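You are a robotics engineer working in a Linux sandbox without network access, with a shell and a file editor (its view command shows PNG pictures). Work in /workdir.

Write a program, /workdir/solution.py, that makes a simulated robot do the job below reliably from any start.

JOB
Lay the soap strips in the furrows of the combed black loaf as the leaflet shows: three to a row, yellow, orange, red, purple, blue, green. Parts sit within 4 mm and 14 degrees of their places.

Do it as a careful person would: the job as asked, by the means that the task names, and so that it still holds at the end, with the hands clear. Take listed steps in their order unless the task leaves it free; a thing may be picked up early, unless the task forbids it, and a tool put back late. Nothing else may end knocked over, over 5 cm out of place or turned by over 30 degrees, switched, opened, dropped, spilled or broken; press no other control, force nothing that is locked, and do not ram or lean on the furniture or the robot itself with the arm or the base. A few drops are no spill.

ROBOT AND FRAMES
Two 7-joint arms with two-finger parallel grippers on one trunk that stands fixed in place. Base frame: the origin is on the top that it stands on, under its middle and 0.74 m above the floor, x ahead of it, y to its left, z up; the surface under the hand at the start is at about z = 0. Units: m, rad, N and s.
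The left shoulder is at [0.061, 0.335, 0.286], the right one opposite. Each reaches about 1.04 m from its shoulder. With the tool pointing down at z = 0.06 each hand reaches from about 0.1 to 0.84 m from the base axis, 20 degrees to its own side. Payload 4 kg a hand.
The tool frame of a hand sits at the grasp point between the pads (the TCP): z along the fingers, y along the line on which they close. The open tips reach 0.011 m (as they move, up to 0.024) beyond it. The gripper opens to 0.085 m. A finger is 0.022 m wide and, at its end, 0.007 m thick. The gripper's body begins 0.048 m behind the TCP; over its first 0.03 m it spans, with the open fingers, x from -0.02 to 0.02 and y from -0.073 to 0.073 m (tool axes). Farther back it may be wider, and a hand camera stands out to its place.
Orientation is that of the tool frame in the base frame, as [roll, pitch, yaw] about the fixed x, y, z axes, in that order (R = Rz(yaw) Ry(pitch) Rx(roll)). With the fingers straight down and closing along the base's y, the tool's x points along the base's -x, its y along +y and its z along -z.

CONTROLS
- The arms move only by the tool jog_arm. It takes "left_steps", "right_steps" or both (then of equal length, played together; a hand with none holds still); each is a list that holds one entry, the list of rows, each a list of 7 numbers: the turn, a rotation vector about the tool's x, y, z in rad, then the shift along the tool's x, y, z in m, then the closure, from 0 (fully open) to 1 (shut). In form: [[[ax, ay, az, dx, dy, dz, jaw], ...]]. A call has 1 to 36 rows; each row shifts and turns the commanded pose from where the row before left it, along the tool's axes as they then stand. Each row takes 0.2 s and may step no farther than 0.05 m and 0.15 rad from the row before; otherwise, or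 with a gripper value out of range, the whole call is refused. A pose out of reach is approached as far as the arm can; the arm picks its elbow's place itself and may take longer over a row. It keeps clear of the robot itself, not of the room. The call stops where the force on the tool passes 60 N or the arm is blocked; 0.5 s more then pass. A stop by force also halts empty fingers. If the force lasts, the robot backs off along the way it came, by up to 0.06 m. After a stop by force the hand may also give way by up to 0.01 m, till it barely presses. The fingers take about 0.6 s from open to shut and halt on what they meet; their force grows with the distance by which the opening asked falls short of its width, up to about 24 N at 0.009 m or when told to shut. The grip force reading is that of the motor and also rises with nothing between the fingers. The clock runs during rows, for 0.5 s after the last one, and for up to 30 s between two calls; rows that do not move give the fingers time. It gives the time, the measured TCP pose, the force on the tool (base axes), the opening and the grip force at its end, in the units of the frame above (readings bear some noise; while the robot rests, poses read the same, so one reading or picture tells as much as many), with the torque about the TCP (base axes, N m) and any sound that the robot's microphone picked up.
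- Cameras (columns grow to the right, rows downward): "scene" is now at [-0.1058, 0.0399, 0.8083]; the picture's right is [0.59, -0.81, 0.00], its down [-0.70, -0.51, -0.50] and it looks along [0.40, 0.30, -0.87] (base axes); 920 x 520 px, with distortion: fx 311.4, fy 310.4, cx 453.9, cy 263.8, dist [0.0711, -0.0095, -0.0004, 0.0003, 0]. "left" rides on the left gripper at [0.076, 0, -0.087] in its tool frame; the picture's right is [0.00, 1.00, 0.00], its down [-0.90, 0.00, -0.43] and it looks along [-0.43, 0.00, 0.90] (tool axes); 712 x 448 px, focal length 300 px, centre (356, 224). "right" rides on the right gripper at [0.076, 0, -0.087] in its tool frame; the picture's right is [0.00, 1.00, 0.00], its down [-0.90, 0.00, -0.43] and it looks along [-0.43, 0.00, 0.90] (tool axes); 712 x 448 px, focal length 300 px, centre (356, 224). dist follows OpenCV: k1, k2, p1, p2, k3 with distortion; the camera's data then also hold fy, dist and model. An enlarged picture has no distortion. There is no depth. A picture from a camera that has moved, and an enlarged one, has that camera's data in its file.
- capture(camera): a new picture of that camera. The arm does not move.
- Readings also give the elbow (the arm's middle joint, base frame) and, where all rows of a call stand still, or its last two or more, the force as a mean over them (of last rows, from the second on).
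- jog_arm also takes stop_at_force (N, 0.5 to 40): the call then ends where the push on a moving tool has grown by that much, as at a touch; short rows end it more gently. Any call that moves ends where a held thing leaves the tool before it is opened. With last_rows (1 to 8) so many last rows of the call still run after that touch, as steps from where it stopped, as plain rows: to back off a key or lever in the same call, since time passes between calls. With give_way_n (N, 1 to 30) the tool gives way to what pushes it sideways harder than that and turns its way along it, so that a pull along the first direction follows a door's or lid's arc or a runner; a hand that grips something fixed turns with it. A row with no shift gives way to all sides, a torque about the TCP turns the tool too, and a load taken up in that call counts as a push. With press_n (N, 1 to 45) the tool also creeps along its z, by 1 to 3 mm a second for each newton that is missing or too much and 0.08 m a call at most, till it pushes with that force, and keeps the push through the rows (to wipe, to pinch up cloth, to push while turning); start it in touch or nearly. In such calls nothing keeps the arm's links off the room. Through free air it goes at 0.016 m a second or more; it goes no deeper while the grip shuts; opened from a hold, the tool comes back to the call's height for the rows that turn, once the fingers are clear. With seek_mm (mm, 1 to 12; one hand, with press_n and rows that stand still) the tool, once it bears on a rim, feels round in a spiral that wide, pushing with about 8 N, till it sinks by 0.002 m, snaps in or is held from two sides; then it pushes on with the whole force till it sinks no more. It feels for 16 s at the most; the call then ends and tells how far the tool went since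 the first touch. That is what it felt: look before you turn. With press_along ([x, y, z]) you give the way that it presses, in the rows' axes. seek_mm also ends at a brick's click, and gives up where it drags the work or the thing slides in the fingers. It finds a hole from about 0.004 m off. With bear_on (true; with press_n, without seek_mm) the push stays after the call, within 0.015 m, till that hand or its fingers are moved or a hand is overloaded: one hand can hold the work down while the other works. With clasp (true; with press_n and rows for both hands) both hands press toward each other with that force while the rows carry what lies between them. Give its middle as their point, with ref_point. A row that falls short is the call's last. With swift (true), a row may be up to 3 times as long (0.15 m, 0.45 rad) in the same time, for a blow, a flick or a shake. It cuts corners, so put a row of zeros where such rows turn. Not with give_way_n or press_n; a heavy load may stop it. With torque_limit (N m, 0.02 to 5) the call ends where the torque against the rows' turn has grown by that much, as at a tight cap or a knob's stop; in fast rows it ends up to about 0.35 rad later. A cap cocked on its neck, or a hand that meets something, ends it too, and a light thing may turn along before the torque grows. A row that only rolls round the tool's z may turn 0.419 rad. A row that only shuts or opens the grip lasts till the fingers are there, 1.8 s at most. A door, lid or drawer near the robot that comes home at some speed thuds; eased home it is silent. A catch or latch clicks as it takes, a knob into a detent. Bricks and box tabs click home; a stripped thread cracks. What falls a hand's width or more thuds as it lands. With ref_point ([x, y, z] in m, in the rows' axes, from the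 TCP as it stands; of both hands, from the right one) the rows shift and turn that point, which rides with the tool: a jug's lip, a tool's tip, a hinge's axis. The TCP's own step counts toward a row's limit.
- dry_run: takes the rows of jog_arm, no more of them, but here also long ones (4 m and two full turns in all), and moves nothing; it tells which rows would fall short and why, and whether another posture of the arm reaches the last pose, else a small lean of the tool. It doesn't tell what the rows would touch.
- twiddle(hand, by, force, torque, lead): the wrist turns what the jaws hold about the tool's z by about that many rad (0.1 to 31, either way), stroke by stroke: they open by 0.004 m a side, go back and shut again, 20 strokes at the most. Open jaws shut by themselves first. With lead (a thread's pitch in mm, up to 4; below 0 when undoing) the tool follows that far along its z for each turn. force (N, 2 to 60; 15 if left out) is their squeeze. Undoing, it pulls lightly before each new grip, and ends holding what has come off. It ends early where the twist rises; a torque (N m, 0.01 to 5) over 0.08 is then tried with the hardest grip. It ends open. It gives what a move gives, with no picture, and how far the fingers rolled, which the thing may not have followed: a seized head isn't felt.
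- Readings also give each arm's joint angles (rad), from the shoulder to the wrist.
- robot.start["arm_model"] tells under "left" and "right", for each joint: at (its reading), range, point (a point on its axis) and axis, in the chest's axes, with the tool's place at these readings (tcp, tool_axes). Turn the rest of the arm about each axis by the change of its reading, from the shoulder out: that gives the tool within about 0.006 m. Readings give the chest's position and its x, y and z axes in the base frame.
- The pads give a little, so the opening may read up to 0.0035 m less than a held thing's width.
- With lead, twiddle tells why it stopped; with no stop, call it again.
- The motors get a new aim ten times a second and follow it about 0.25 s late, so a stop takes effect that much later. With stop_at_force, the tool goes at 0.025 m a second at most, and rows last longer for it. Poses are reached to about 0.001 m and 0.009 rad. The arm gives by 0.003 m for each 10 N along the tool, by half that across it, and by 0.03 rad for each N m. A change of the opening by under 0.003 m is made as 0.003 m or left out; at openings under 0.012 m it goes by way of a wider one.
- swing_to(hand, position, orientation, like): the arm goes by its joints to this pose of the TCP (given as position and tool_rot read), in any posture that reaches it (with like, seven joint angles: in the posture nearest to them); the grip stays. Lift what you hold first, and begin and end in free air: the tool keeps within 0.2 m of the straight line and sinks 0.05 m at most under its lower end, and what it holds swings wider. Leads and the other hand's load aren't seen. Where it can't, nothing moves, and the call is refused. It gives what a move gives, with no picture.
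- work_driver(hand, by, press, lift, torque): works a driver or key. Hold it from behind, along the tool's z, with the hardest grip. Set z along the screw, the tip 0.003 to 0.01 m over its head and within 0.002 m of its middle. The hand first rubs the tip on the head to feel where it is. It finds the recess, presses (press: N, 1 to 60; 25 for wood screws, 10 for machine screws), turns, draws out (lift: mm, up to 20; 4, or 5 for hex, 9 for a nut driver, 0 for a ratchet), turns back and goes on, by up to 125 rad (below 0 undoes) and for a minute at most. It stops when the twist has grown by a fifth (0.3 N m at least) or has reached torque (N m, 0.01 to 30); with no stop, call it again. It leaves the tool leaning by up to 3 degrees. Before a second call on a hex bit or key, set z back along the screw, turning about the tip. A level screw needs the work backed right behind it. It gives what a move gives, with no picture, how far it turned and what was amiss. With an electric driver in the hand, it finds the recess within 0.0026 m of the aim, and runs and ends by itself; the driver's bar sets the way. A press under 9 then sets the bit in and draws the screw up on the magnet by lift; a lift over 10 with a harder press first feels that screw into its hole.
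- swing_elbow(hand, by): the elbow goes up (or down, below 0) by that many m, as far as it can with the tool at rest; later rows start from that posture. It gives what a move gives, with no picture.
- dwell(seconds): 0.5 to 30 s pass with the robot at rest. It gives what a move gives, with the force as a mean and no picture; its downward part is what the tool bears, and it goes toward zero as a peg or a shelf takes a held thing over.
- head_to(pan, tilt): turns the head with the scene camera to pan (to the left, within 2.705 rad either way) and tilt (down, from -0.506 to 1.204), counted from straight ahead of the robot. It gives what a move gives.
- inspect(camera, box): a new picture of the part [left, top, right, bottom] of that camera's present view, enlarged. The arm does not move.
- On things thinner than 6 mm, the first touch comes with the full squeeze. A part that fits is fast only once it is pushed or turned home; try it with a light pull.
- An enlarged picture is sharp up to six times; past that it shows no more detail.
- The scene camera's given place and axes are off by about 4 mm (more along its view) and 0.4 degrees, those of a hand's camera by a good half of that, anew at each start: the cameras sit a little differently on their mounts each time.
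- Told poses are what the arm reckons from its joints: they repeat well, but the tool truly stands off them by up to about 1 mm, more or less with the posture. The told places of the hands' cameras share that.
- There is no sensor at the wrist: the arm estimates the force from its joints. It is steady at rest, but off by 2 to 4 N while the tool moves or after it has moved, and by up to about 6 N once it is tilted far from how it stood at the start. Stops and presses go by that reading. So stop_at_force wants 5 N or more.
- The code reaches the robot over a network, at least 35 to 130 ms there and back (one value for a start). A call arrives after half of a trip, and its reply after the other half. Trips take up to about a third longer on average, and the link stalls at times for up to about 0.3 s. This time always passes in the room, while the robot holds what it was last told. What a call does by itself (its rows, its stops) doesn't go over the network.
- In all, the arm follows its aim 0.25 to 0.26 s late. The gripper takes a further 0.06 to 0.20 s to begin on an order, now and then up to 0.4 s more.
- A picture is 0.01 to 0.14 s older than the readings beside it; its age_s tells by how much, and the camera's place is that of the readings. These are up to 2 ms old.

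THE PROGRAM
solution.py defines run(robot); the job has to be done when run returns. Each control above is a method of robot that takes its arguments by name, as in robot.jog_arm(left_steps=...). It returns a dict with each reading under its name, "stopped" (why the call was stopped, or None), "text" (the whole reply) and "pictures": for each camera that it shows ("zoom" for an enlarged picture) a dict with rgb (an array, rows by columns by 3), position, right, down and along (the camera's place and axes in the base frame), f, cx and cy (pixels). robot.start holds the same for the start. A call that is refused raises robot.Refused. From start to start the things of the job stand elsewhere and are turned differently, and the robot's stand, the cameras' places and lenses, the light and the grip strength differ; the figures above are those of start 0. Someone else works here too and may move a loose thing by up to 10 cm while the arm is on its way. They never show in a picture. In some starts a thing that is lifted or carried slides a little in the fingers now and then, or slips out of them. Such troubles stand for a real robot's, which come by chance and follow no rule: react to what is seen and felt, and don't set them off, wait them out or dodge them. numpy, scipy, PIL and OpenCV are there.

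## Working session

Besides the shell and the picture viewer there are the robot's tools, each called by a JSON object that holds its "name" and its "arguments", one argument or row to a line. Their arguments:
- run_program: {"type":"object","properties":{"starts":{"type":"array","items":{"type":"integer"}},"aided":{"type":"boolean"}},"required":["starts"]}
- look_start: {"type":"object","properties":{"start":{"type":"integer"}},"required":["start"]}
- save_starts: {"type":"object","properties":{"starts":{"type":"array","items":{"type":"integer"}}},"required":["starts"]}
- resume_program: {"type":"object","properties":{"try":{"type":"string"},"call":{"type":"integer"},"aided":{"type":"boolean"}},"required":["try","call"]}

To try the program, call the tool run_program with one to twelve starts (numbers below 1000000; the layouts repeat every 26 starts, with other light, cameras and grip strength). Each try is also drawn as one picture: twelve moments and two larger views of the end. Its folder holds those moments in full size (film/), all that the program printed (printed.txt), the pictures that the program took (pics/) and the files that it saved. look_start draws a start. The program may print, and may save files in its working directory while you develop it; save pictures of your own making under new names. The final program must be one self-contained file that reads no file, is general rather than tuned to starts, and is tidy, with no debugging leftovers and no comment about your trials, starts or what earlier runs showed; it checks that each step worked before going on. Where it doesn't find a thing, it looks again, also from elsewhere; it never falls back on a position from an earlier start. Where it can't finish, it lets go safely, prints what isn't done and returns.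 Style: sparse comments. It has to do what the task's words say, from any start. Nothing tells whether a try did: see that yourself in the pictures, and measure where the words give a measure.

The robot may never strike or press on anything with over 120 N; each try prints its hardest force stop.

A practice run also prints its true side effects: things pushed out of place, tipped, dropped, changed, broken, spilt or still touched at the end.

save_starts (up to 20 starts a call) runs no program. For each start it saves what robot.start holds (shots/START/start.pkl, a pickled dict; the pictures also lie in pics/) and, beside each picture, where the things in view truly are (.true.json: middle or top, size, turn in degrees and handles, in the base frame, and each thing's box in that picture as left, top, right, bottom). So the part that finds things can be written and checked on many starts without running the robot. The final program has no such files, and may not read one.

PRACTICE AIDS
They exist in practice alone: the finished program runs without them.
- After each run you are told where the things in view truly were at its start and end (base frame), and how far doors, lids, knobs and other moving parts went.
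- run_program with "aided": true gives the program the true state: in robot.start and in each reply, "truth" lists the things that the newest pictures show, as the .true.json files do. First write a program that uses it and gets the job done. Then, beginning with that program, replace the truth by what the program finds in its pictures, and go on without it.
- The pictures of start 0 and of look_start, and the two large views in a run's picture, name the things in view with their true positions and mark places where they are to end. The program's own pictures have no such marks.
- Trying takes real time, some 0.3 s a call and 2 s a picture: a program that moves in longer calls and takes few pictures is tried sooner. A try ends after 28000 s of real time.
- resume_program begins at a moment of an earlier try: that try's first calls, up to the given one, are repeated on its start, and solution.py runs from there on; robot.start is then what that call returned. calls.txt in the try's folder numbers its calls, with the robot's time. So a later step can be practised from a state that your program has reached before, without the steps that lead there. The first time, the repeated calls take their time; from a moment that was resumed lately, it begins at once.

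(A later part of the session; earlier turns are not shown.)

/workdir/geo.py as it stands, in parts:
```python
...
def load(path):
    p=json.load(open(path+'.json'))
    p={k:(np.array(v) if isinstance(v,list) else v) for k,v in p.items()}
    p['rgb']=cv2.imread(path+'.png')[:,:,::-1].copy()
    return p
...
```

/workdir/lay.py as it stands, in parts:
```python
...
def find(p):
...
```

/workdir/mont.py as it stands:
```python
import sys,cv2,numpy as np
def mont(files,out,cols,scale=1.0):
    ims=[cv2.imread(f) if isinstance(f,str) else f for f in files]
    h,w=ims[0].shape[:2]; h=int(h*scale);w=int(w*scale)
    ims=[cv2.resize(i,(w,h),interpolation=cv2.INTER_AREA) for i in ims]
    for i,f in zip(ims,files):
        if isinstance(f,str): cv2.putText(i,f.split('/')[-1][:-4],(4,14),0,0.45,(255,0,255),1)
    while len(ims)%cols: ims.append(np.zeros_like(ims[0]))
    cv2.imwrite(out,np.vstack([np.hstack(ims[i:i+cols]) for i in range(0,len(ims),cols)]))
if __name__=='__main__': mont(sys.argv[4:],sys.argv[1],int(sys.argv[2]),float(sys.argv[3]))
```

```bash
cd /workdir; cat > mv.py <<'E'
import numpy as np
from scipy.spatial.transform import Rotation as Rot
R0=np.diag([-1.,1.,-1.])
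def down(yaw=0,pitch=0,roll=0):
    return Rot.from_euler('z',yaw).as_matrix()@Rot.from_euler('y',pitch).as_matrix()@Rot.from_euler('x',roll).as_matrix()@R0
class A:
    def __init__(s,robot):
        s.r=robot; s.last=robot.start; s.jaw={h:1-robot.start[h+'_grip_width']/0.0853 for h in('left','right')}; s.v=False
        s.jaw={h:float(np.clip(j,0,1)) for h,j in s.jaw.items()}
        s.cmd={h:s.pose(h) for h in s.jaw}
    def pose(s,h):
        return np.array(s.last[h+'_position']),Rot.from_euler('xyz',s.last[h+'_tool_rot']).as_matrix()
    def rows(s,h,p,R,jaw,step=0.04):
        p0,Ra=s.cmd[h]
        rv=Rot.from_matrix(Ra.T@R).as_rotvec()
        n=max(1,int(np.ceil(max(np.linalg.norm(p-p0)/step,np.linalg.norm(rv)/0.14))))
        out=[];Rc=Ra
        for i in range(n):
            out.append([*map(float,rv/n),*map(float,Rc.T@(p-p0)/n),jaw]); Rc=Rc@Rot.from_rotvec(rv/n).as_matrix()
        return out
    def go(s,h,p=None,R=None,jaw=None,step=0.04,hold=0,v=False,**k):
        if jaw is not None: s.jaw[h]=jaw
        p=s.cmd[h][0] if p is None else np.array(p,float)
        R=s.cmd[h][1] if R is None else R
        rows=s.rows(h,p,R,s.jaw[h],step)+[[0,0,0,0,0,0,s.jaw[h]]]*hold
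        for i in range(0,len(rows),36):
            s.last=s.r.jog_arm(**{h+'_steps':[rows[i:i+36]]},**k)
        q,Q=s.pose(h)
        s.cmd[h]=(q,Q) if s.last['stopped'] else (p,R)
        if v or s.last['stopped'] or np.linalg.norm(q-p)>0.002: s.show(h,p,R)
        return s.last
    def show(s,h,p=None,R=None):
        if p is None: p,R=s.cmd[h]
        q,Q=s.pose(h)
        print(h[0],np.round(p,4),'err',np.round((q-p)*1000,1),np.round(Rot.from_matrix(Q@R.T).as_rotvec()*1000).astype(int),'w',s.last[h+'_grip_width'],'F',s.last[h+'_ft_force'],s.last[h+'_finger_force'],s.last['stopped'] or '',[l for l in s.last['text'].split('\n') if 'short' in l or 'sound' in l] or '')
E
cat mv.py > solution.py; cat >> solution.py <<'E'
def tr(robot,i):
    t=robot.capture(camera='left')['truth'][i]; print('   truth',t['name'][:6],t['centre'],t['yaw'],t['tilt']); return t
def wrap(a): return (a+np.pi/2)%np.pi-np.pi/2
def run(robot):
    a=A(robot)
    T=robot.start['truth']
    a.go('right',[0.40,-0.3,0.3],down())
    L='left'
    for n,(i,row,col) in enumerate([(0,0,0),(3,1,0),(7,2,0),(12,3,0),(5,4,0),(15,5,0)]):
        t=T[i]; c=np.array(t['centre'][:2]); R=down(wrap(np.radians(t['yaw'])))
        a.go(L,[*a.cmd[L][0][:2],0.19],jaw=0.7)
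        a.go(L,[*c,0.19],R)
        a.go(L,[*c,0.04],R,v=True)
        a.go(L,[*c,0.0315],R,step=0.005,v=True)
        a.last=robot.dwell(seconds=1); a.show(L)
        a.go(L,jaw=1,hold=3,v=True)
        a.go(L,[*c,0.19],R); tr(robot,i)
        if n==0:
            a.go(L,[0.33,0.0,0.25],down(np.pi/2))
            a.go('right',[0.33,-0.19,0.18],down(np.pi/2,-1.1))
            robot.capture(camera='right'); robot.inspect(camera='right',box=[280,100,430,300])
            a.go(L,[0.33,0.0,0.25],down(0))
            robot.capture(camera='right'); robot.inspect(camera='right',box=[230,100,480,300])
            a.go('right',[0.40,-0.3,0.3],down())
        p=np.array([0.38878+(2.5-row)*0.0148,0.0804+col*0.0986])
        R=down(-np.pi/2)
        a.go(L,[*p,0.19],R)
        z=0.0916+0.0244+(0.009 if row==0 else 0.0158)
        a.go(L,[*p,z+0.008],R,v=True)
        a.go(L,[*p,z],R,step=0.004,v=True)
        a.last=robot.dwell(seconds=1); a.show(L)
        print('   want',p); tr(robot,i)
        a.go(L,jaw=0.815,hold=3,v=True); tr(robot,i)
        a.go(L,[*p,0.16],R); tr(robot,i)
    for i in (0,3,7,12,5,15): tr(robot,i)
    robot.inspect(camera='left',box=[230,50,480,250])
    print('.'*1500)
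E
```

```text
(no output)
```

{"name": "run_program", "arguments": {
  "starts": [2],
  "aided": true
}}

```text
start 2: the program ran to its end; ended at 151 s after 118 calls; force stops 0; side effects: none; picture: runs/007_start2/film.png
truly, at the start (base frame, m): yellow soap strip middle [0.238, 0.054, 0.007], turned 8.0 degrees; yellow soap strip middle [0.192, 0.386, 0.007], turned -157.0 degrees; yellow soap strip middle [0.38, 0.31, 0.007], turned -12.0 degrees; orange soap strip middle [0.264, 0.249, 0.007], turned 161.0 degrees; orange soap strip middle [0.124, 0.069, 0.007], turned -119.0 degrees; orange soap strip middle [0.387, -0.151, 0.007], turned 6.0 degrees; red soap strip middle [0.302, -0.225, 0.007], turned 104.0 degrees; red soap strip middle [0.258, 0.182, 0.007], turned 5.0 degrees; red soap strip middle [0.441, -0.256, 0.007], turned -173.0 degrees; purple soap strip middle [0.076, 0.237, 0.007], turned -155.0 degrees; purple soap strip middle [0.504, 0.344, 0.007], turned 4.0 degrees; purple soap strip middle [0.123, -0.045, 0.007], turned 108.0 degrees; blue soap strip middle [0.216, -0.076, 0.007], turned 12.0 degrees; blue soap strip middle [0.116, -0.18, 0.007], turned -103.0 degrees; blue soap strip middle [0.449, -0.2, 0.007], turned 20.0 degrees; green soap strip middle [0.206, -0.214, 0.007], turned -159.0 degrees
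truly, at the end (base frame, m): yellow soap strip middle [0.426, 0.091, 0.099], turned -90.0 degrees; yellow soap strip middle [0.192, 0.386, 0.007], turned -157.0 degrees; yellow soap strip middle [0.38, 0.31, 0.007], turned -12.0 degrees; orange soap strip middle [0.264, 0.249, 0.007], turned 161.0 degrees; orange soap strip middle [0.124, 0.069, 0.007], turned -119.0 degrees; orange soap strip middle [0.388, -0.15, 0.007], turned 6.0 degrees; red soap strip middle [0.302, -0.225, 0.007], turned 104.0 degrees; red soap strip middle [0.258, 0.182, 0.007], turned 5.0 degrees; red soap strip middle [0.441, -0.256, 0.007], turned -173.0 degrees; purple soap strip middle [0.076, 0.237, 0.007], turned -155.0 degrees; purple soap strip middle [0.504, 0.344, 0.007], turned 4.0 degrees; purple soap strip middle [0.123, -0.045, 0.007], turned 108.0 degrees; blue soap strip middle [0.216, -0.076, 0.007], turned 12.0 degrees; blue soap strip middle [0.116, -0.18, 0.007], turned -103.0 degrees; blue soap strip middle [0.449, -0.2, 0.007], turned 20.0 degrees; green soap strip middle [0.206, -0.214, 0.007], turned -159.0 degrees
0.007] -159.0 0
l [0.3518 0.0804 0.19  ] err [ 2.3 -1.1  8.9] [ 0  6 -2] w 0.0 F [-0.2, 1.5, -2.6] 16.6  
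l [0.3518 0.0804 0.1398] err [ 1.5 -1.6  8.8] [ 4  6 -2] w 0.0 F [-0.1, 3.7, -0.9] 16.6  
l [0.3518 0.0804 0.1318] err [ 1.7 -1.5  9.1] [ 4  6 -2] w 0.0 F [0.1, 2.0, -1.2] 16.4  
l [0.3518 0.0804 0.1318] err [ 1.7 -1.5  9.2] [ 4  6 -2] w 0.0 F [0.1, 1.9, -1.4] 16.3  
   want [0.35178 0.0804 ]
   truth green  [0.206, -0.214, 0.007] -159.0 0
l [0.3518 0.0804 0.1318] err [ 1.7 -1.5  9.2] [ 4  6 -2] w 0.0161 F [0.0, 2.0, -1.3] 0.1  
   truth green  [0.206, -0.214, 0.007] -159.0 0
l [0.3518 0.0804 0.16  ] err [ 2.2 -1.7  9.6] [ 2  4 -2] w 0.0161 F [1.8, 1.0, 0.7] 0.1  
   truth green  [0.206, -0.214, 0.007] -159.0 0
   truth yellow [0.426, 0.091, 0.099] -90.0 0
   truth orange [0.264, 0.249, 0.007] 161.0 0
   truth red so [0.258, 0.182, 0.007] 5.0 0
   truth blue s [0.216, -0.076, 0.007] 12.0 0
   truth orange [0.388, -0.15, 0.007] 6.0 0
   truth green  [0.206, -0.214, 0.007] -159.0 0
............................................................................................................................................................................................................................................................................................................................................................................................................................................................................................................................................................................................................................................................................................................................................................................................................................................................................................................................................................................................................................................................................................................................................................................................................................................................................................................................................................................................................................................................................................................................................................
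```

```bash
cd /workdir; cut -c1-200 runs/007_start2/printed.txt | grep -v '^\.\.\.' ; ls runs/007_start2/pics/ | grep -E 'right.png|zoom.png'
```

```text
l [0.238 0.054 0.04 ] err [-0.4  0.4 -0.1] [3 4 2] w 0.0257 F [0.8, 1.1, -0.2] 0.2  
l [0.238  0.054  0.0315] err [-0.4  0.   0.3] [3 4 2] w 0.0257 F [-0.3, 1.9, 0.7] 0.1  
l [0.238  0.054  0.0315] err [-0.2  0.1  0.5] [3 4 2] w 0.0257 F [-0.5, 1.9, 0.7] 0.0  
l [0.238  0.054  0.0315] err [-0.2  0.1  0.4] [3 2 2] w 0.0127 F [-0.1, 1.6, 1.0] 19.8  
   truth yellow [0.238, 0.054, 0.166] 8.0 0
r [ 0.33 -0.19  0.18] err [  7.9 -11.6  11.6] [ -81   71 -129] w 0.0853 F [-0.9, -1.9, -1.5] 0.1 stopped in row 14 (right hand): the arm was blocked; the commanded pose is now the measured one ['right
l [0.4258 0.0804 0.133 ] err [-1.2 -0.8  0.3] [ 5 -2 -2] w 0.0127 F [0.4, 1.5, 1.8] 19.2  
l [0.4258 0.0804 0.125 ] err [-0.5 -1.   0.2] [ 5 -4 -2] w 0.0127 F [0.6, 3.5, -1.9] 20.3  
l [0.4258 0.0804 0.125 ] err [-0.6 -0.9  0.3] [ 5 -2 -2] w 0.0127 F [0.5, 3.7, -1.9] 19.9  
   want [0.42578 0.0804 ]
   truth yellow [0.426, 0.08, 0.101] -90.0 0
l [0.4258 0.0804 0.125 ] err [-0.6 -0.9  0.3] [ 5 -2 -2] w 0.0161 F [0.6, 3.7, -1.8] 0.0  
   truth yellow [0.426, 0.08, 0.099] -90.0 0
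   truth yellow [0.426, 0.08, 0.099] -90.0 0
l [0.264 0.249 0.04 ] err [ 1.1 -1.1 11. ] [7 2 0] w 0.026 F [0.3, 1.2, -1.0] 0.1  ['left hand out of reach, approached as far as the arm can: row 4 (row 4: joint 4 at its end (1 is at the shoulder); 
l [0.264  0.249  0.0315] err [ 2.3 -1.6 11.3] [5 3 0] w 0.026 F [2.1, 3.2, 1.5] 0.1  
l [0.264  0.249  0.0315] err [ 2.3 -1.7 11.2] [ 5 11  0] w 0.026 F [0.3, -0.3, 0.1] 0.1  
l [0.264  0.249  0.0315] err [ 2.4 -1.7 11.3] [ 5 11  0] w 0.0 F [0.3, 0.0, 0.0] 15.8  
l [0.264 0.249 0.19 ] err [ 1.6 -1.1 11. ] [4 1 0] w 0.0 F [1.2, 0.2, 0.6] 15.9  
   truth orange [0.264, 0.249, 0.007] 161.0 0
l [0.411  0.0804 0.19  ] err [ 2.  -1.3  8.5] [7 9 1] w 0.0 F [1.0, 1.0, 0.1] 16.1  
l [0.411  0.0804 0.1398] err [ 1.5 -1.5  8.9] [5 4 3] w 0.0 F [0.5, 0.1, -0.5] 16.3  
l [0.411  0.0804 0.1318] err [ 1.7 -1.7  9.7] [5 4 3] w 0.0 F [2.4, 2.6, 0.0] 16.0  
l [0.411  0.0804 0.1318] err [ 1.8 -1.7  9.9] [5 4 3] w 0.0 F [2.5, 2.5, 0.1] 16.2  
   want [0.41098 0.0804 ]
   truth orange [0.264, 0.249, 0.007] 161.0 0
l [0.411  0.0804 0.1318] err [ 1.8 -1.7  9.8] [5 4 3] w 0.0161 F [2.3, 2.6, 0.0] 0.1  
   truth orange [0.264, 0.249, 0.007] 161.0 0
l [0.411  0.0804 0.16  ] err [ 1.9 -1.6 10.2] [3 4 3] w 0.0161 F [0.4, 1.6, 0.0] 0.0  
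   truth orange [0.264, 0.249, 0.007] 161.0 0
l [0.411  0.0804 0.19  ] err [ 2.  -1.4  9.6] [5 4 3] w 0.026 F [0.5, 0.2, -1.4] 0.0  
l [0.258 0.182 0.19 ] err [ 1.5 -2.1 10.1] [1 5 3] w 0.026 F [2.1, 2.8, -2.2] 0.0  
l [0.258 0.182 0.04 ] err [ 0.6 -0.8 10.6] [5 4 1] w 0.026 F [3.2, 3.1, 1.3] 0.2  
l [0.258  0.182  0.0315] err [ 0.6 -1.2 10. ] [1 4 0] w 0.026 F [0.5, 0.9, -0.5] 0.0  
l [0.258  0.182  0.0315] err [ 1.  -1.3 10.3] [1 2 0] w 0.026 F [0.6, 0.9, -0.6] 0.1  
l [0.258  0.182  0.0315] err [ 1.  -1.3 10.3] [1 2 0] w 0.0 F [0.5, 1.0, -0.6] 16.4  
l [0.258 0.182 0.19 ] err [ 1.3 -1.5 10.5] [1 0 0] w 0.0 F [2.9, 0.3, -1.0] 16.2  
   truth red so [0.258, 0.182, 0.007] 5.0 0
l [0.3962 0.0804 0.19  ] err [ 1.6 -1.7  8.6] [ 5  9 -2] w 0.0 F [0.0, 1.1, -2.3] 16.1  
l [0.3962 0.0804 0.1398] err [ 1.9 -2.   8.9] [5 7 2] w 0.0 F [0.0, 2.0, -1.6] 16.2  
l [0.3962 0.0804 0.1318] err [ 2.2 -1.8  8.7] [5 7 2] w 0.0 F [2.2, 1.9, -1.3] 16.0  
l [0.3962 0.0804 0.1318] err [ 2.2 -1.9  8.8] [5 7 2] w 0.0 F [2.2, 1.9, -1.3] 16.1  
   want [0.39618 0.0804 ]
   truth red so [0.258, 0.182, 0.007] 5.0 0
l [0.3962 0.0804 0.1318] err [ 2.2 -1.9  8.8] [5 7 2] w 0.0161 F [2.1, 1.9, -1.2] 0.0  
   truth red so [0.258, 0.182, 0.007] 5.0 0
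l [0.3962 0.0804 0.16  ] err [ 1.7 -1.8  9.7] [6 6 1] w 0.0161 F [1.6, 2.0, -0.6] 0.0  
   truth red so [0.258, 0.182, 0.007] 5.0 0
l [0.3962 0.0804 0.19  ] err [ 1.6 -1.9  9. ] [5 7 2] w 0.026 F [0.9, 2.5, -0.8] 0.2  
l [ 0.216 -0.076  0.19 ] err [ 1.4 -1.9  9.2] [2 0 7] w 0.026 F [0.7, 3.0, 2.1] 0.1  
l [ 0.216 -0.076  0.04 ] err [ 0.7 -0.9  8.9] [1 2 3] w 0.026 F [0.8, 2.3, -1.0] 0.0  
l [ 0.216  -0.076   0.0315] err [ 0.2 -1.7  9.6] [1 4 3] w 0.026 F [2.3, 2.1, 0.4] 0.1  
l [ 0.216  -0.076   0.0315] err [ 1.3 -1.   9.6] [0 2 3] w 0.026 F [0.7, 2.6, 0.8] 0.0  
l [ 0.216  -0.076   0.0315] err [ 1.3 -1.   9.6] [0 2 3] w 0.0 F [0.8, 2.6, 0.7] 15.9  
l [ 0.216 -0.076  0.19 ] err [ 1.4 -1.7  9.7] [-2  2  4] w 0.0 F [-0.8, 2.1, -1.3] 16.3  
   truth blue s [0.216, -0.076, 0.007] 12.0 0
l [0.3814 0.0804 0.19  ] err [ 1.6 -1.1  9.2] [ 2  5 -2] w 0.0 F [-0.8, 1.4, 0.5] 15.7  
l [0.3814 0.0804 0.1398] err [ 1.6 -1.9  8.9] [4 4 0] w 0.0 F [1.0, 1.5, -0.4] 16.2  
l [0.3814 0.0804 0.1318] err [ 1.7 -1.6  9.1] [2 4 0] w 0.0 F [1.2, 2.1, -0.3] 15.6  
l [0.3814 0.0804 0.1318] err [ 1.6 -1.7  9.2] [2 4 0] w 0.0 F [1.1, 2.1, -0.4] 16.1  
   want [0.38138 0.0804 ]
   truth blue s [0.216, -0.076, 0.007] 12.0 0
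l [0.3814 0.0804 0.1318] err [ 1.6 -1.7  9.2] [2 4 0] w 0.0161 F [1.1, 2.0, -0.3] 0.1  
   truth blue s [0.216, -0.076, 0.007] 12.0 0
l [0.3814 0.0804 0.16  ] err [ 1.9 -1.8  9.3] [2 2 0] w 0.0161 F [-0.5, 0.6, 0.3] 0.0  
   truth blue s [0.216, -0.076, 0.007] 12.0 0
l [0.3814 0.0804 0.19  ] err [ 1.8 -2.2  9.4] [2 2 0] w 0.026 F [1.6, 0.1, -1.0] 0.0  
l [ 0.387 -0.151  0.19 ] err [ 1.9 -1.9  8.7] [8 3 4] w 0.026 F [0.5, 1.8, 0.1] 0.1  
l [ 0.387 -0.151  0.04 ] err [ 1.1 -4.6 14. ] [20 -2 -1] w 0.0264 F [3.6, -4.8, 8.7] 1.3  
l [ 0.387  -0.151   0.0315] err [ 0.5 -5.7 16.7] [35 -3 -7] w 0.0267 F [3.6, -6.9, 12.2] 2.5  
l [ 0.387  -0.151   0.0315] err [ 0.5 -5.7 16.3] [37 -1 -7] w 0.0267 F [2.8, -6.8, 11.9] 2.2  
l [ 0.387  -0.151   0.0315] err [ 1.7 -1.2  8.2] [3 7 2] w 0.0 F [0.0, 0.5, 0.3] 16.1  
l [ 0.387 -0.151  0.19 ] err [ 2.  -1.9  7.2] [3 7 2] w 0.0 F [1.6, 0.0, 0.2] 15.8  
   truth orange [0.388, -0.15, 0.007] 6.0 0
l [0.3666 0.0804 0.19  ] err [ 2.3 -2.1  9.2] [2 7 0] w 0.0 F [1.3, 1.7, 0.8] 16.1  
l [0.3666 0.0804 0.1398] err [ 1.4 -2.2  8.8] [2 7 0] w 0.0 F [0.4, 0.2, 0.9] 16.5  
l [0.3666 0.0804 0.1318] err [ 1.4 -2.6  8.8] [2 7 0] w 0.0 F [1.3, 2.0, 0.0] 16.1  
l [0.3666 0.0804 0.1318] err [ 1.5 -2.5  9. ] [2 7 0] w 0.0 F [1.3, 1.7, -0.1] 16.0  
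   want [0.36658 0.0804 ]
   truth orange [0.388, -0.15, 0.007] 6.0 0
l [0.3666 0.0804 0.1318] err [ 1.5 -2.5  9. ] [2 7 0] w 0.0161 F [1.4, 1.8, 0.1] 0.0  
   truth orange [0.388, -0.15, 0.007] 6.0 0
l [0.3666 0.0804 0.16  ] err [ 1.4 -2.2  9.1] [0 6 1] w 0.0161 F [-0.7, 0.8, -1.3] 0.1  
   truth orange [0.388, -0.15, 0.007] 6.0 0
l [0.3666 0.0804 0.19  ] err [ 1.7 -2.3  9.2] [2 7 0] w 0.026 F [0.6, -0.4, 0.2] 0.1  
l [ 0.206 -0.214  0.19 ] err [ 1.7 -2.5  8.1] [7 7 4] w 0.026 F [1.2, 2.8, 1.0] 0.0  
l [ 0.206 -0.214  0.04 ] err [ 1.4 -1.4  8.5] [4 7 2] w 0.026 F [0.9, 1.4, 0.2] 0.0  
l [ 0.206  -0.214   0.0315] err [ 2.1 -1.3  8.5] [6 8 2] w 0.026 F [2.0, 1.0, 0.8] 0.1  
l [ 0.206  -0.214   0.0315] err [ 2.  -1.4  8.7] [4 7 2] w 0.026 F [2.1, 1.1, 0.8] 0.2  
l [ 0.206  -0.214   0.0315] err [ 2.1 -1.4  8.7] [4 7 2] w 0.0 F [2.1, 1.2, 0.8] 16.1  
l [ 0.206 -0.214  0.19 ] err [ 2.5 -1.4  9.2] [4 7 2] w 0.0 F [0.7, 1.3, 1.3] 16.2  
   truth green  [0.206, -0.214, 0.007] -159.0 0
l [0.3518 0.0804 0.19  ] err [ 2.3 -1.1  8.9] [ 0  6 -2] w 0.0 F [-0.2, 1.5, -2.6] 16.6  
l [0.3518 0.0804 0.1398] err [ 1.5 -1.6  8.8] [ 4  6 -2] w 0.0 F [-0.1, 3.7, -0.9] 16.6  
l [0.3518 0.0804 0.1318] err [ 1.7 -1.5  9.1] [ 4  6 -2] w 0.0 F [0.1, 2.0, -1.2] 16.4  
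l [0.3518 0.0804 0.1318] err [ 1.7 -1.5  9.2] [ 4  6 -2] w 0.0 F [0.1, 1.9, -1.4] 16.3  
   want [0.35178 0.0804 ]
   truth green  [0.206, -0.214, 0.007] -159.0 0
l [0.3518 0.0804 0.1318] err [ 1.7 -1.5  9.2] [ 4  6 -2] w 0.0161 F [0.0, 2.0, -1.3] 0.1  
   truth green  [0.206, -0.214, 0.007] -159.0 0
l [0.3518 0.0804 0.16  ] err [ 2.2 -1.7  9.6] [ 2  4 -2] w 0.0161 F [1.8, 1.0, 0.7] 0.1  
   truth green  [0.206, -0.214, 0.007] -159.0 0
   truth yellow [0.426, 0.091, 0.099] -90.0 0
   truth orange [0.264, 0.249, 0.007] 161.0 0
   truth red so [0.258, 0.182, 0.007] 5.0 0
   truth blue s [0.216, -0.076, 0.007] 12.0 0
   truth orange [0.388, -0.15, 0.007] 6.0 0
   truth green  [0.206, -0.214, 0.007] -159.0 0
000_right.png
015_right.png
016_zoom.png
018_right.png
019_zoom.png
141_zoom.png
```

```bash
cd /workdir; python mont.py v/m.png 3 0.8 runs/007_start2/pics/{015_right,016_zoom,018_right,019_zoom,141_zoom}.png runs/007_start2/film/06*
```

```text
(no output)
```

View /workdir/v/m.png

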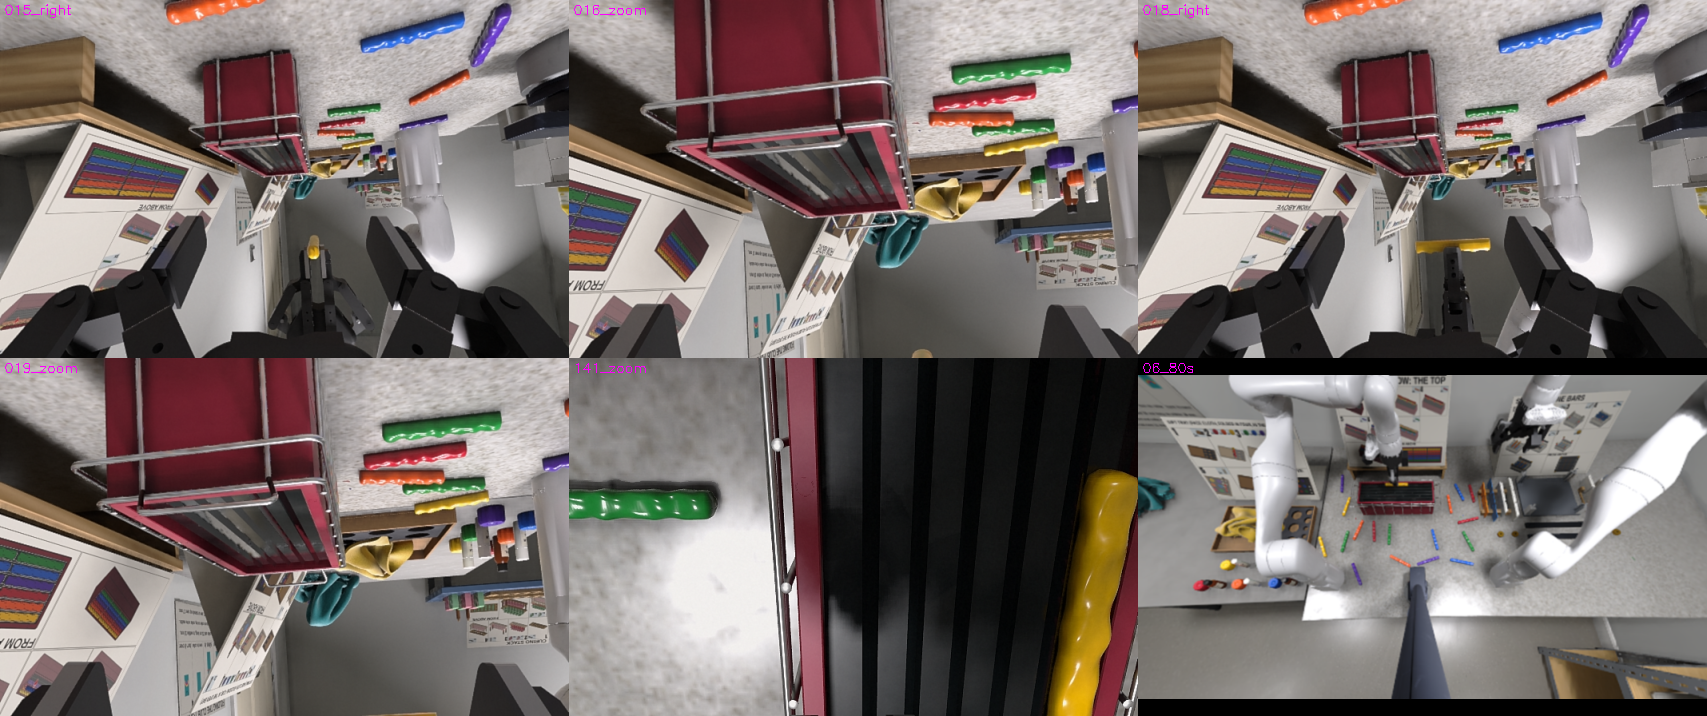

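```bash
cd /workdir; python - <<'E'
import re
s=open('mv.py').read()
s=s.replace("if s.last['stopped'] else (p,R)","if s.last['stopped'] or 'out of reach' in s.last['text'] else (p,R)")
s=s.replace("[l for l in s.last['text'].split('\\n') if 'short' in l or 'sound' in l] or '')","[l[:200] for l in s.last['text'].split('\\n') if 'short' in l or 'sound' in l] or '')")
open('mv.py','w').write(s)
from geo import *
import glob
exec(open('lay.py').read().split('out={}')[0])
for f in sorted(glob.glob('runs/007_start2/pics/*_left.png'))[::3]:
    b=find(load(f[:-4]))
    if b[0]>0.9: print(f[-12:],np.round(b,3))
E
cat mv.py > solution.py; cat >> solution.py <<'E'
def tr(robot,i):
    t=robot.inspect(camera='left',box=[230,100,480,330])['truth'][i]; return t['centre'],t['yaw'],t['tilt']
def wrap(a): return (a+np.pi/2)%np.pi-np.pi/2
PARK={'left':[0.25,0.6,0.33],'right':[0.25,-0.6,0.33]}
def zoom(robot,cam,P,half):
    p=robot.capture(camera=cam)['pictures'][cam]; d=np.array(P)-p['position']; z=d@p['along']
    u=p['cx']+p['f']*(d@p['right'])/z; v=p['cy']+p['f']*(d@p['down'])/z; h=half*p['f']/z
    robot.inspect(camera=cam,box=[int(max(0,u-h)),int(max(0,v-h*.63)),int(min(712,u+h)),int(min(448,v+h*.63))])
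def run(robot):
    a=A(robot)
    T=robot.start['truth']
    a.go('right',PARK['right'],down())
    cur='left'
    for n,(i,h,row,col) in enumerate([(0,'left',0,0),(12,'left',1,0),(15,'left',2,0),(6,'left',3,0),(14,'left',4,0),(7,'right',5,0),(3,'right',0,-1),(4,'right',1,-1),(13,'left',2,-1),(11,'left',3,-1)]):
        if h!=cur: a.go(cur,[*a.cmd[cur][0][:2],0.3]); a.go(cur,PARK[cur],down())
        cur=L=h
        t=T[i]; c=np.array(t['centre'][:2]); R=down(wrap(np.radians(t['yaw'])))
        if c[0]<0.14: R=down(np.radians(t['yaw'])+np.pi*(np.sin(np.radians(t['yaw']))*(c[1])>0))
        a.go(L,[*a.cmd[L][0][:2],0.19],jaw=0.7)
        a.go(L,[*c,0.19],R)
        a.go(L,[*c,0.04],R)
        a.go(L,[*c,0.0315],R,step=0.005)
        a.go(L,jaw=1,hold=3,v=True)
        a.go(L,[*c,0.19],R)
        if n==0:
            a.go(L,[0.30,0.0,0.25],down(np.pi/2))
            a.go('right',[0.30,-0.3,0.25],down(0))
            a.go('right',[0.30,-0.13,0.16],down(np.pi/2,-1.0))
            zoom(robot,'right',[0.3,0,0.23],0.03); zoom(robot,'right',[0.3,0,0.3],0.17)
            a.go(L,[0.30,0.0,0.25],down(0))
            zoom(robot,'right',[0.3,0,0.23],0.06); zoom(robot,'right',[0.3,0,0.3],0.17)
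            a.go('right',[0.30,-0.3,0.25],down(0))
            a.go('right',PARK['right'],down())
        p=np.array([0.38878+(2.5-row)*0.0148,0.0804+col*0.0986])
        R=down(-np.pi/2 if h=='left' else np.pi/2)
        a.go(L,[*p,0.19],down(0))
        a.go(L,[*p,0.19],R)
        z=0.0916+0.0244+(0.009 if row==0 else 0.0158)
        a.go(L,[*p,z+0.008],R)
        a.go(L,[*p,z],R,step=0.004,v=True)
        t0=tr(robot,i)
        a.go(L,jaw=0.815,hold=3); t1=tr(robot,i)
        a.go(L,[*p,0.16],R); print('   want',p,t0,t1,tr(robot,i))
    for t in robot.capture(camera=cur)['truth']:
        if t['centre'][2]>0.05: print(t['centre'],t['yaw'],t['tilt'])
    print('.'*1500)
E
```

```text
000_left.png [1.417 0.388 0.08  0.   ]
029_left.png [ 0.988  0.388  0.08  -0.017]
048_left.png [1.028 0.39  0.038 0.017]
062_left.png [1.441 0.384 0.08  0.   ]
073_left.png [ 1.071  0.388  0.082 -0.017]
091_left.png [1.049 0.388 0.054 0.   ]
110_left.png [1.166 0.39  0.054 0.   ]
124_left.png [ 1.077  0.33  -0.072 -0.175]
134_left.png [1.321 0.39  0.032 0.   ]
137_left.png [1.319 0.39  0.032 0.   ]
140_left.png [1.313 0.39  0.032 0.   ]
```

{"name": "run_program", "arguments": {
  "starts": [2],
  "aided": true
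}}

```text
start 2: the program ran to its end; ended at 259 s after 175 calls; force stops 0; side effects: none; picture: runs/008_start2/film.png
truly, at the start (base frame, m): yellow soap strip middle [0.238, 0.054, 0.007], turned 8.0 degrees; yellow soap strip middle [0.192, 0.386, 0.007], turned -157.0 degrees; yellow soap strip middle [0.38, 0.31, 0.007], turned -12.0 degrees; orange soap strip middle [0.264, 0.249, 0.007], turned 161.0 degrees; orange soap strip middle [0.124, 0.069, 0.007], turned -119.0 degrees; orange soap strip middle [0.387, -0.151, 0.007], turned 6.0 degrees; red soap strip middle [0.302, -0.225, 0.007], turned 104.0 degrees; red soap strip middle [0.258, 0.182, 0.007], turned 5.0 degrees; red soap strip middle [0.441, -0.256, 0.007], turned -173.0 degrees; purple soap strip middle [0.076, 0.237, 0.007], turned -155.0 degrees; purple soap strip middle [0.504, 0.344, 0.007], turned 4.0 degrees; purple soap strip middle [0.123, -0.045, 0.007], turned 108.0 degrees; blue soap strip middle [0.216, -0.076, 0.007], turned 12.0 degrees; blue soap strip middle [0.116, -0.18, 0.007], turned -103.0 degrees; blue soap strip middle [0.449, -0.2, 0.007], turned 20.0 degrees; green soap strip middle [0.206, -0.214, 0.007], turned -159.0 degrees
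truly, at the end (base frame, m): yellow soap strip middle [0.426, 0.082, 0.099], turned -90.0 degrees; yellow soap strip middle [0.192, 0.386, 0.007], turned -157.0 degrees; yellow soap strip middle [0.38, 0.31, 0.007], turned -12.0 degrees; orange soap strip middle [0.426, -0.018, 0.099], turned -90.0 degrees; orange soap strip middle [0.124, 0.069, 0.007], turned -119.0 degrees; orange soap strip middle [0.387, -0.151, 0.007], turned 6.0 degrees; red soap strip middle [0.382, 0.079, 0.099], turned 90.0 degrees; red soap strip middle [0.352, 0.08, 0.099], turned 90.0 degrees; red soap strip middle [0.441, -0.256, 0.007], turned -173.0 degrees; purple soap strip middle [0.076, 0.237, 0.007], turned -155.0 degrees; purple soap strip middle [0.504, 0.344, 0.007], turned 4.0 degrees; purple soap strip middle [0.123, -0.045, 0.007], turned 108.0 degrees; blue soap strip middle [0.412, 0.081, 0.099], turned -90.0 degrees; blue soap strip middle [0.116, -0.18, 0.007], turned -103.0 degrees; blue soap strip middle [0.367, 0.082, 0.099], turned -90.0 degrees; green soap strip middle [0.396, 0.081, 0.099], turned 90.0 degrees
315] err [202.9  21.4 139.2] [ -53    0 2367] w 0.026 F [1.4, 1.3, -0.6] 0.1  ['left hand out of reach, approached as far as the arm can: row 1 (row 1: joint 6, 7 at its end (1 is at the shoulder); short by 0.004 m and 0.035 rad)']
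l [ 0.3259 -0.0236  0.1707] err [0.1 0.  0. ] [0 0 0] w 0.0 F [1.3, 1.2, -0.5] 16.2  
l [ 0.123 -0.045  0.19 ] err [201.7  21.4 -19.4] [ -53    0 2367] w 0.0 F [0.2, 2.6, -1.7] 15.7  ['left hand out of reach, approached as far as the arm can: row 1 (row 1: joint 6, 7 at its end (1 is at the shoulder); short by 0.011 m and 0.14 rad)']
l [ 0.3814 -0.0182  0.1318] err [ 0.4 -0.2  0.1] [-5  4  0] w 0.0 F [0.7, 2.2, 1.9] 15.5  
   want [ 0.38138 -0.0182 ] ([0.123, -0.045, 0.007], 108.0, 0) ([0.123, -0.045, 0.007], 108.0, 0) ([0.123, -0.045, 0.007], 108.0, 0)
[0.426, 0.082, 0.099] -90.0 0
[0.426, -0.018, 0.099] -90.0 0
[0.382, 0.079, 0.099] 90.0 0
[0.352, 0.08, 0.099] 90.0 0
[0.412, 0.081, 0.099] -90.0 0
[0.367, 0.082, 0.099] -90.0 0
[0.396, 0.081, 0.099] 90.0 0
............................................................................................................................................................................................................................................................................................................................................................................................................................................................................................................................................................................................................................................................................................................................................................................................................................................................................................................................................................................................................................................................................................................................................................................................................................................................................................................................................................................................................................................................................................................................................................
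```

```bash
cd /workdir; cut -c1-330 runs/008_start2/printed.txt | grep -v '^\.\.\.' ; ls runs/008_start2/pics/ | grep -E 'zoom.png' | tr '\n' ' '
```

```text
l [0.238  0.054  0.0315] err [-0.2 -0.1  0. ] [ 4 -1  4] w 0.0127 F [-0.1, 2.3, 0.9] 20.2  
r [ 0.3  -0.13  0.16] err [  1.1 -51.9  28.1] [-244  240 -439] w 0.0853 F [0.8, 0.5, -2.1] 0.2  ['right hand out of reach, approached as far as the arm can: row 10 (row 10: joint 4, 7 at its end (1 is at the shoulder); short by 0.015 m and 0.14 rad)']
l [0.4258 0.0804 0.125 ] err [-0.1  0.2  0.3] [ 1 -4  0] w 0.0127 F [0.6, 0.7, -0.5] 20.1  
   want [0.42578 0.0804 ] ([0.426, 0.082, 0.101], -90.0, 0) ([0.426, 0.082, 0.099], -90.0, 0) ([0.426, 0.082, 0.099], -90.0, 0)
l [ 0.216  -0.076   0.0315] err [ 0.  -0.1  0.3] [3 1 1] w 0.0127 F [-0.1, 1.6, -0.2] 19.6  
l [0.411  0.0804 0.1318] err [ 0.3 -0.2  0.6] [4 2 3] w 0.0127 F [1.8, 1.6, 0.5] 19.7  
   want [0.41098 0.0804 ] ([0.412, 0.081, 0.108], -90.0, 0) ([0.412, 0.081, 0.099], -90.0, 0) ([0.412, 0.081, 0.099], -90.0, 0)
l [ 0.206  -0.214   0.0315] err [-0.2  0.4  0.3] [ 0 -2  1] w 0.0127 F [0.7, 0.5, -0.5] 19.2  
l [0.3962 0.0804 0.1318] err [0.6 0.1 0.6] [-2  1  0] w 0.0127 F [2.5, 2.3, 0.3] 20.0  
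   want [0.39618 0.0804 ] ([0.397, 0.081, 0.108], 90.0, 0) ([0.396, 0.081, 0.099], 90.0, 0) ([0.396, 0.081, 0.099], 90.0, 0)
l [ 0.302  -0.225   0.0315] err [0.5 0.3 0.2] [ 0 -2  2] w 0.0127 F [0.6, 1.5, 0.0] 19.2  
l [0.3814 0.0804 0.1318] err [ 0.8 -0.6 -0.1] [ 0  2 -2] w 0.0127 F [1.4, 0.7, 0.1] 19.7  
   want [0.38138 0.0804 ] ([0.382, 0.079, 0.107], 90.0, 0) ([0.382, 0.079, 0.099], 90.0, 0) ([0.382, 0.079, 0.099], 90.0, 0)
l [ 0.449  -0.2     0.0315] err [1.  0.1 0.2] [ 3 -3  6] w 0.0127 F [-0.2, 2.0, -1.1] 20.1  
l [0.3666 0.0804 0.1318] err [ 0.2 -0.5  0. ] [0 2 0] w 0.0127 F [0.4, 2.0, -0.4] 19.4  
   want [0.36658 0.0804 ] ([0.367, 0.082, 0.107], -90.0, 0) ([0.367, 0.082, 0.099], -90.0, 0) ([0.367, 0.082, 0.099], -90.0, 0)
r [0.258 0.182 0.19 ] err [ 1.2 -0.3  1.9] [ 1  2 -2] w 0.0257 F [-0.7, -0.2, -0.5] 0.0  
r [0.258  0.182  0.0315] err [0.9 0.6 1.4] [-1  2 -2] w 0.0127 F [-0.2, 0.7, -0.4] 19.2  
r [0.3518 0.0804 0.1318] err [ 0.6 -0.6  0.8] [ 0 -1 -3] w 0.0127 F [1.1, -1.3, -0.7] 19.7  
   want [0.35178 0.0804 ] ([0.352, 0.08, 0.107], 90.0, 0) ([0.352, 0.08, 0.099], 90.0, 0) ([0.352, 0.08, 0.099], 90.0, 0)
r [0.264  0.249  0.0315] err [0.3 0.6 1.4] [ 1 -2  0] w 0.0127 F [0.4, -0.2, -0.4] 20.1  
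r [ 0.4258 -0.0182  0.125 ] err [ 0.1  0.2 -0.1] [ 0 -2  0] w 0.0127 F [1.0, 0.3, 0.3] 19.7  
   want [ 0.42578 -0.0182 ] ([0.426, -0.018, 0.099], -90.0, 1) ([0.426, -0.018, 0.099], -90.0, 0) ([0.426, -0.018, 0.099], -90.0, 0)
r [0.124 0.069 0.19 ] err [ 2.804e+02 -8.180e+01 -2.000e-01] [    9     8 -2466] w 0.026 F [-1.2, 0.2, -1.7] 0.0  ['right hand out of reach, approached as far as the arm can: row 2 (row 2: joint 6, 7 at its end (1 is at the shoulder); short by 0.011 m and 0.105 rad)']
r [0.124 0.069 0.04 ] err [277.7 -81.5 149. ] [   10     8 -2458] w 0.026 F [-2.1, 1.0, -1.6] 0.0  ['right hand out of reach, approached as far as the arm can: row 1 (row 1: joint 6, 7 at its end (1 is at the shoulder); short by 0.015 m and 0.122 rad)']
r [0.124  0.069  0.0315] err [198.9 -59.3 123.7] [   88   -13 -2126] w 0.026 F [0.1, -0.3, 0.3] 0.0  ['right hand out of reach, approached as far as the arm can: row 1 (row 1: joint 6, 7 at its end (1 is at the shoulder); short by 0.004 m and 0.035 rad)']
r [0.3229 0.0097 0.1552] err [0.1 0.  0. ] [0 0 0] w 0.0 F [0.0, -0.2, 0.2] 15.7  
r [0.124 0.069 0.19 ] err [196.  -59.3 -34.8] [   92   -12 -2116] w 0.0 F [-0.4, -0.7, 0.2] 15.7  ['right hand out of reach, approached as far as the arm can: row 1 (row 1: joint 6, 7 at its end (1 is at the shoulder); short by 0.01 m and 0.122 rad)']
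r [ 0.411  -0.0182  0.1318] err [ 0.  -0.  -0.4] [-3  2 -2] w 0.0 F [-1.2, -0.4, -0.6] 16.3  
   want [ 0.41098 -0.0182 ] ([0.124, 0.069, 0.007], -119.0, 0) ([0.124, 0.069, 0.007], -119.0, 0) ([0.124, 0.069, 0.007], -119.0, 0)
r [ 0.25 -0.6   0.33] err [2.4 1.5 1.5] [-6  2  2] w 0.0161 F [0.4, -0.3, 0.1] 0.0  
l [ 0.116 -0.18   0.19 ] err [ 97.1 570.6  -0.6] [   4   -3 -982] w 0.026 F [-0.4, 3.3, -0.9] 0.1  ["left hand out of reach, approached as far as the arm can: row 6 (row 6: the arm would meet the robot's body; short by 0.025 m and 0.035 rad)"]
l [ 0.116 -0.18   0.04 ] err [ 97.3 570.7 149.5] [   1   -6 -984] w 0.026 F [-1.0, 3.1, 0.0] 0.1  ["left hand out of reach, approached as far as the arm can: row 1 (row 1: the arm would meet the robot's body; short by 0.04 m and 0.07 rad)"]
l [ 0.116  -0.18    0.0315] err [ 94.7 556.3 154.3] [   0    2 -956] w 0.026 F [0.8, 2.9, -0.9] 0.1  ["left hand out of reach, approached as far as the arm can: row 1 (row 1: the arm would meet the robot's body; short by 0.005 m and 0.0 rad)"]
l [0.2107 0.3763 0.1858] err [0. 0. 0.] [ 0 -1  0] w 0.0 F [0.7, 3.0, -0.9] 16.6  
l [ 0.116 -0.18   0.19 ] err [ 94.7 556.3  -4.2] [   1    1 -956] w 0.0 F [0.7, 2.8, -1.0] 15.9  ["left hand out of reach, approached as far as the arm can: row 1 (row 1: the arm would meet the robot's body; short by 0.038 m and 0.07 rad)"]
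l [ 0.3962 -0.0182  0.1318] err [-0.2  0.6  0.2] [-5  1  2] w 0.0 F [1.1, 1.1, 1.8] 16.1  
   want [ 0.39618 -0.0182 ] ([0.116, -0.18, 0.007], -103.0, 0) ([0.116, -0.18, 0.007], -103.0, 0) ([0.116, -0.18, 0.007], -103.0, 0)
l [ 0.123 -0.045  0.19 ] err [245.4  24.2  -0.4] [   2    7 2556] w 0.026 F [1.0, 0.8, 1.1] 0.1  ['left hand out of reach, approached as far as the arm can: row 3 (row 3: joint 6, 7 at its end (1 is at the shoulder); short by 0.011 m and 0.122 rad)']
l [ 0.123 -0.045  0.04 ] err [243.3  24.2 148.7] [  -5    3 2541] w 0.026 F [1.2, 1.2, 1.7] 0.1  ['left hand out of reach, approached as far as the arm can: row 1 (row 1: joint 6, 7 at its end (1 is at the shoulder); short by 0.012 m and 0.122 rad)']
l [ 0.123  -0.045   0.0315] err [202.9  21.4 139.2] [ -53    0 2367] w 0.026 F [1.4, 1.3, -0.6] 0.1  ['left hand out of reach, approached as far as the arm can: row 1 (row 1: joint 6, 7 at its end (1 is at the shoulder); short by 0.004 m and 0.035 rad)']
l [ 0.3259 -0.0236  0.1707] err [0.1 0.  0. ] [0 0 0] w 0.0 F [1.3, 1.2, -0.5] 16.2  
l [ 0.123 -0.045  0.19 ] err [201.7  21.4 -19.4] [ -53    0 2367] w 0.0 F [0.2, 2.6, -1.7] 15.7  ['left hand out of reach, approached as far as the arm can: row 1 (row 1: joint 6, 7 at its end (1 is at the shoulder); short by 0.011 m and 0.14 rad)']
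l [ 0.3814 -0.0182  0.1318] err [ 0.4 -0.2  0.1] [-5  4  0] w 0.0 F [0.7, 2.2, 1.9] 15.5  
   want [ 0.38138 -0.0182 ] ([0.123, -0.045, 0.007], 108.0, 0) ([0.123, -0.045, 0.007], 108.0, 0) ([0.123, -0.045, 0.007], 108.0, 0)
[0.426, 0.082, 0.099] -90.0 0
[0.426, -0.018, 0.099] -90.0 0
[0.382, 0.079, 0.099] 90.0 0
[0.352, 0.08, 0.099] 90.0 0
[0.412, 0.081, 0.099] -90.0 0
[0.367, 0.082, 0.099] -90.0 0
[0.396, 0.081, 0.099] 90.0 0
016_zoom.png 018_zoom.png 021_zoom.png 023_zoom.png 032_zoom.png 034_zoom.png 037_zoom.png 051_zoom.png 053_zoom.png 055_zoom.png 069_zoom.png 071_zoom.png 074_zoom.png 088_zoom.png 090_zoom.png 092_zoom.png 106_zoom.png 108_zoom.png 110_zoom.png 126_zoom.png 128_zoom.png 131_zoom.png 144_zoom.png 146_zoom.png 148_zoom.png 162_zoom.png 164_zoom.png 166_zoom.png 184_zoom.png 187_zoom.png 189_zoom.png 202_zoom.png 204_zoom.png 206_zoom.png 
```

```bash
cd /workdir; python mont.py v/m.png 3 0.9 runs/008_start2/pics/{016,018,021,023,069,071,074,131,206}_zoom.png
```

```text
(no output)
```

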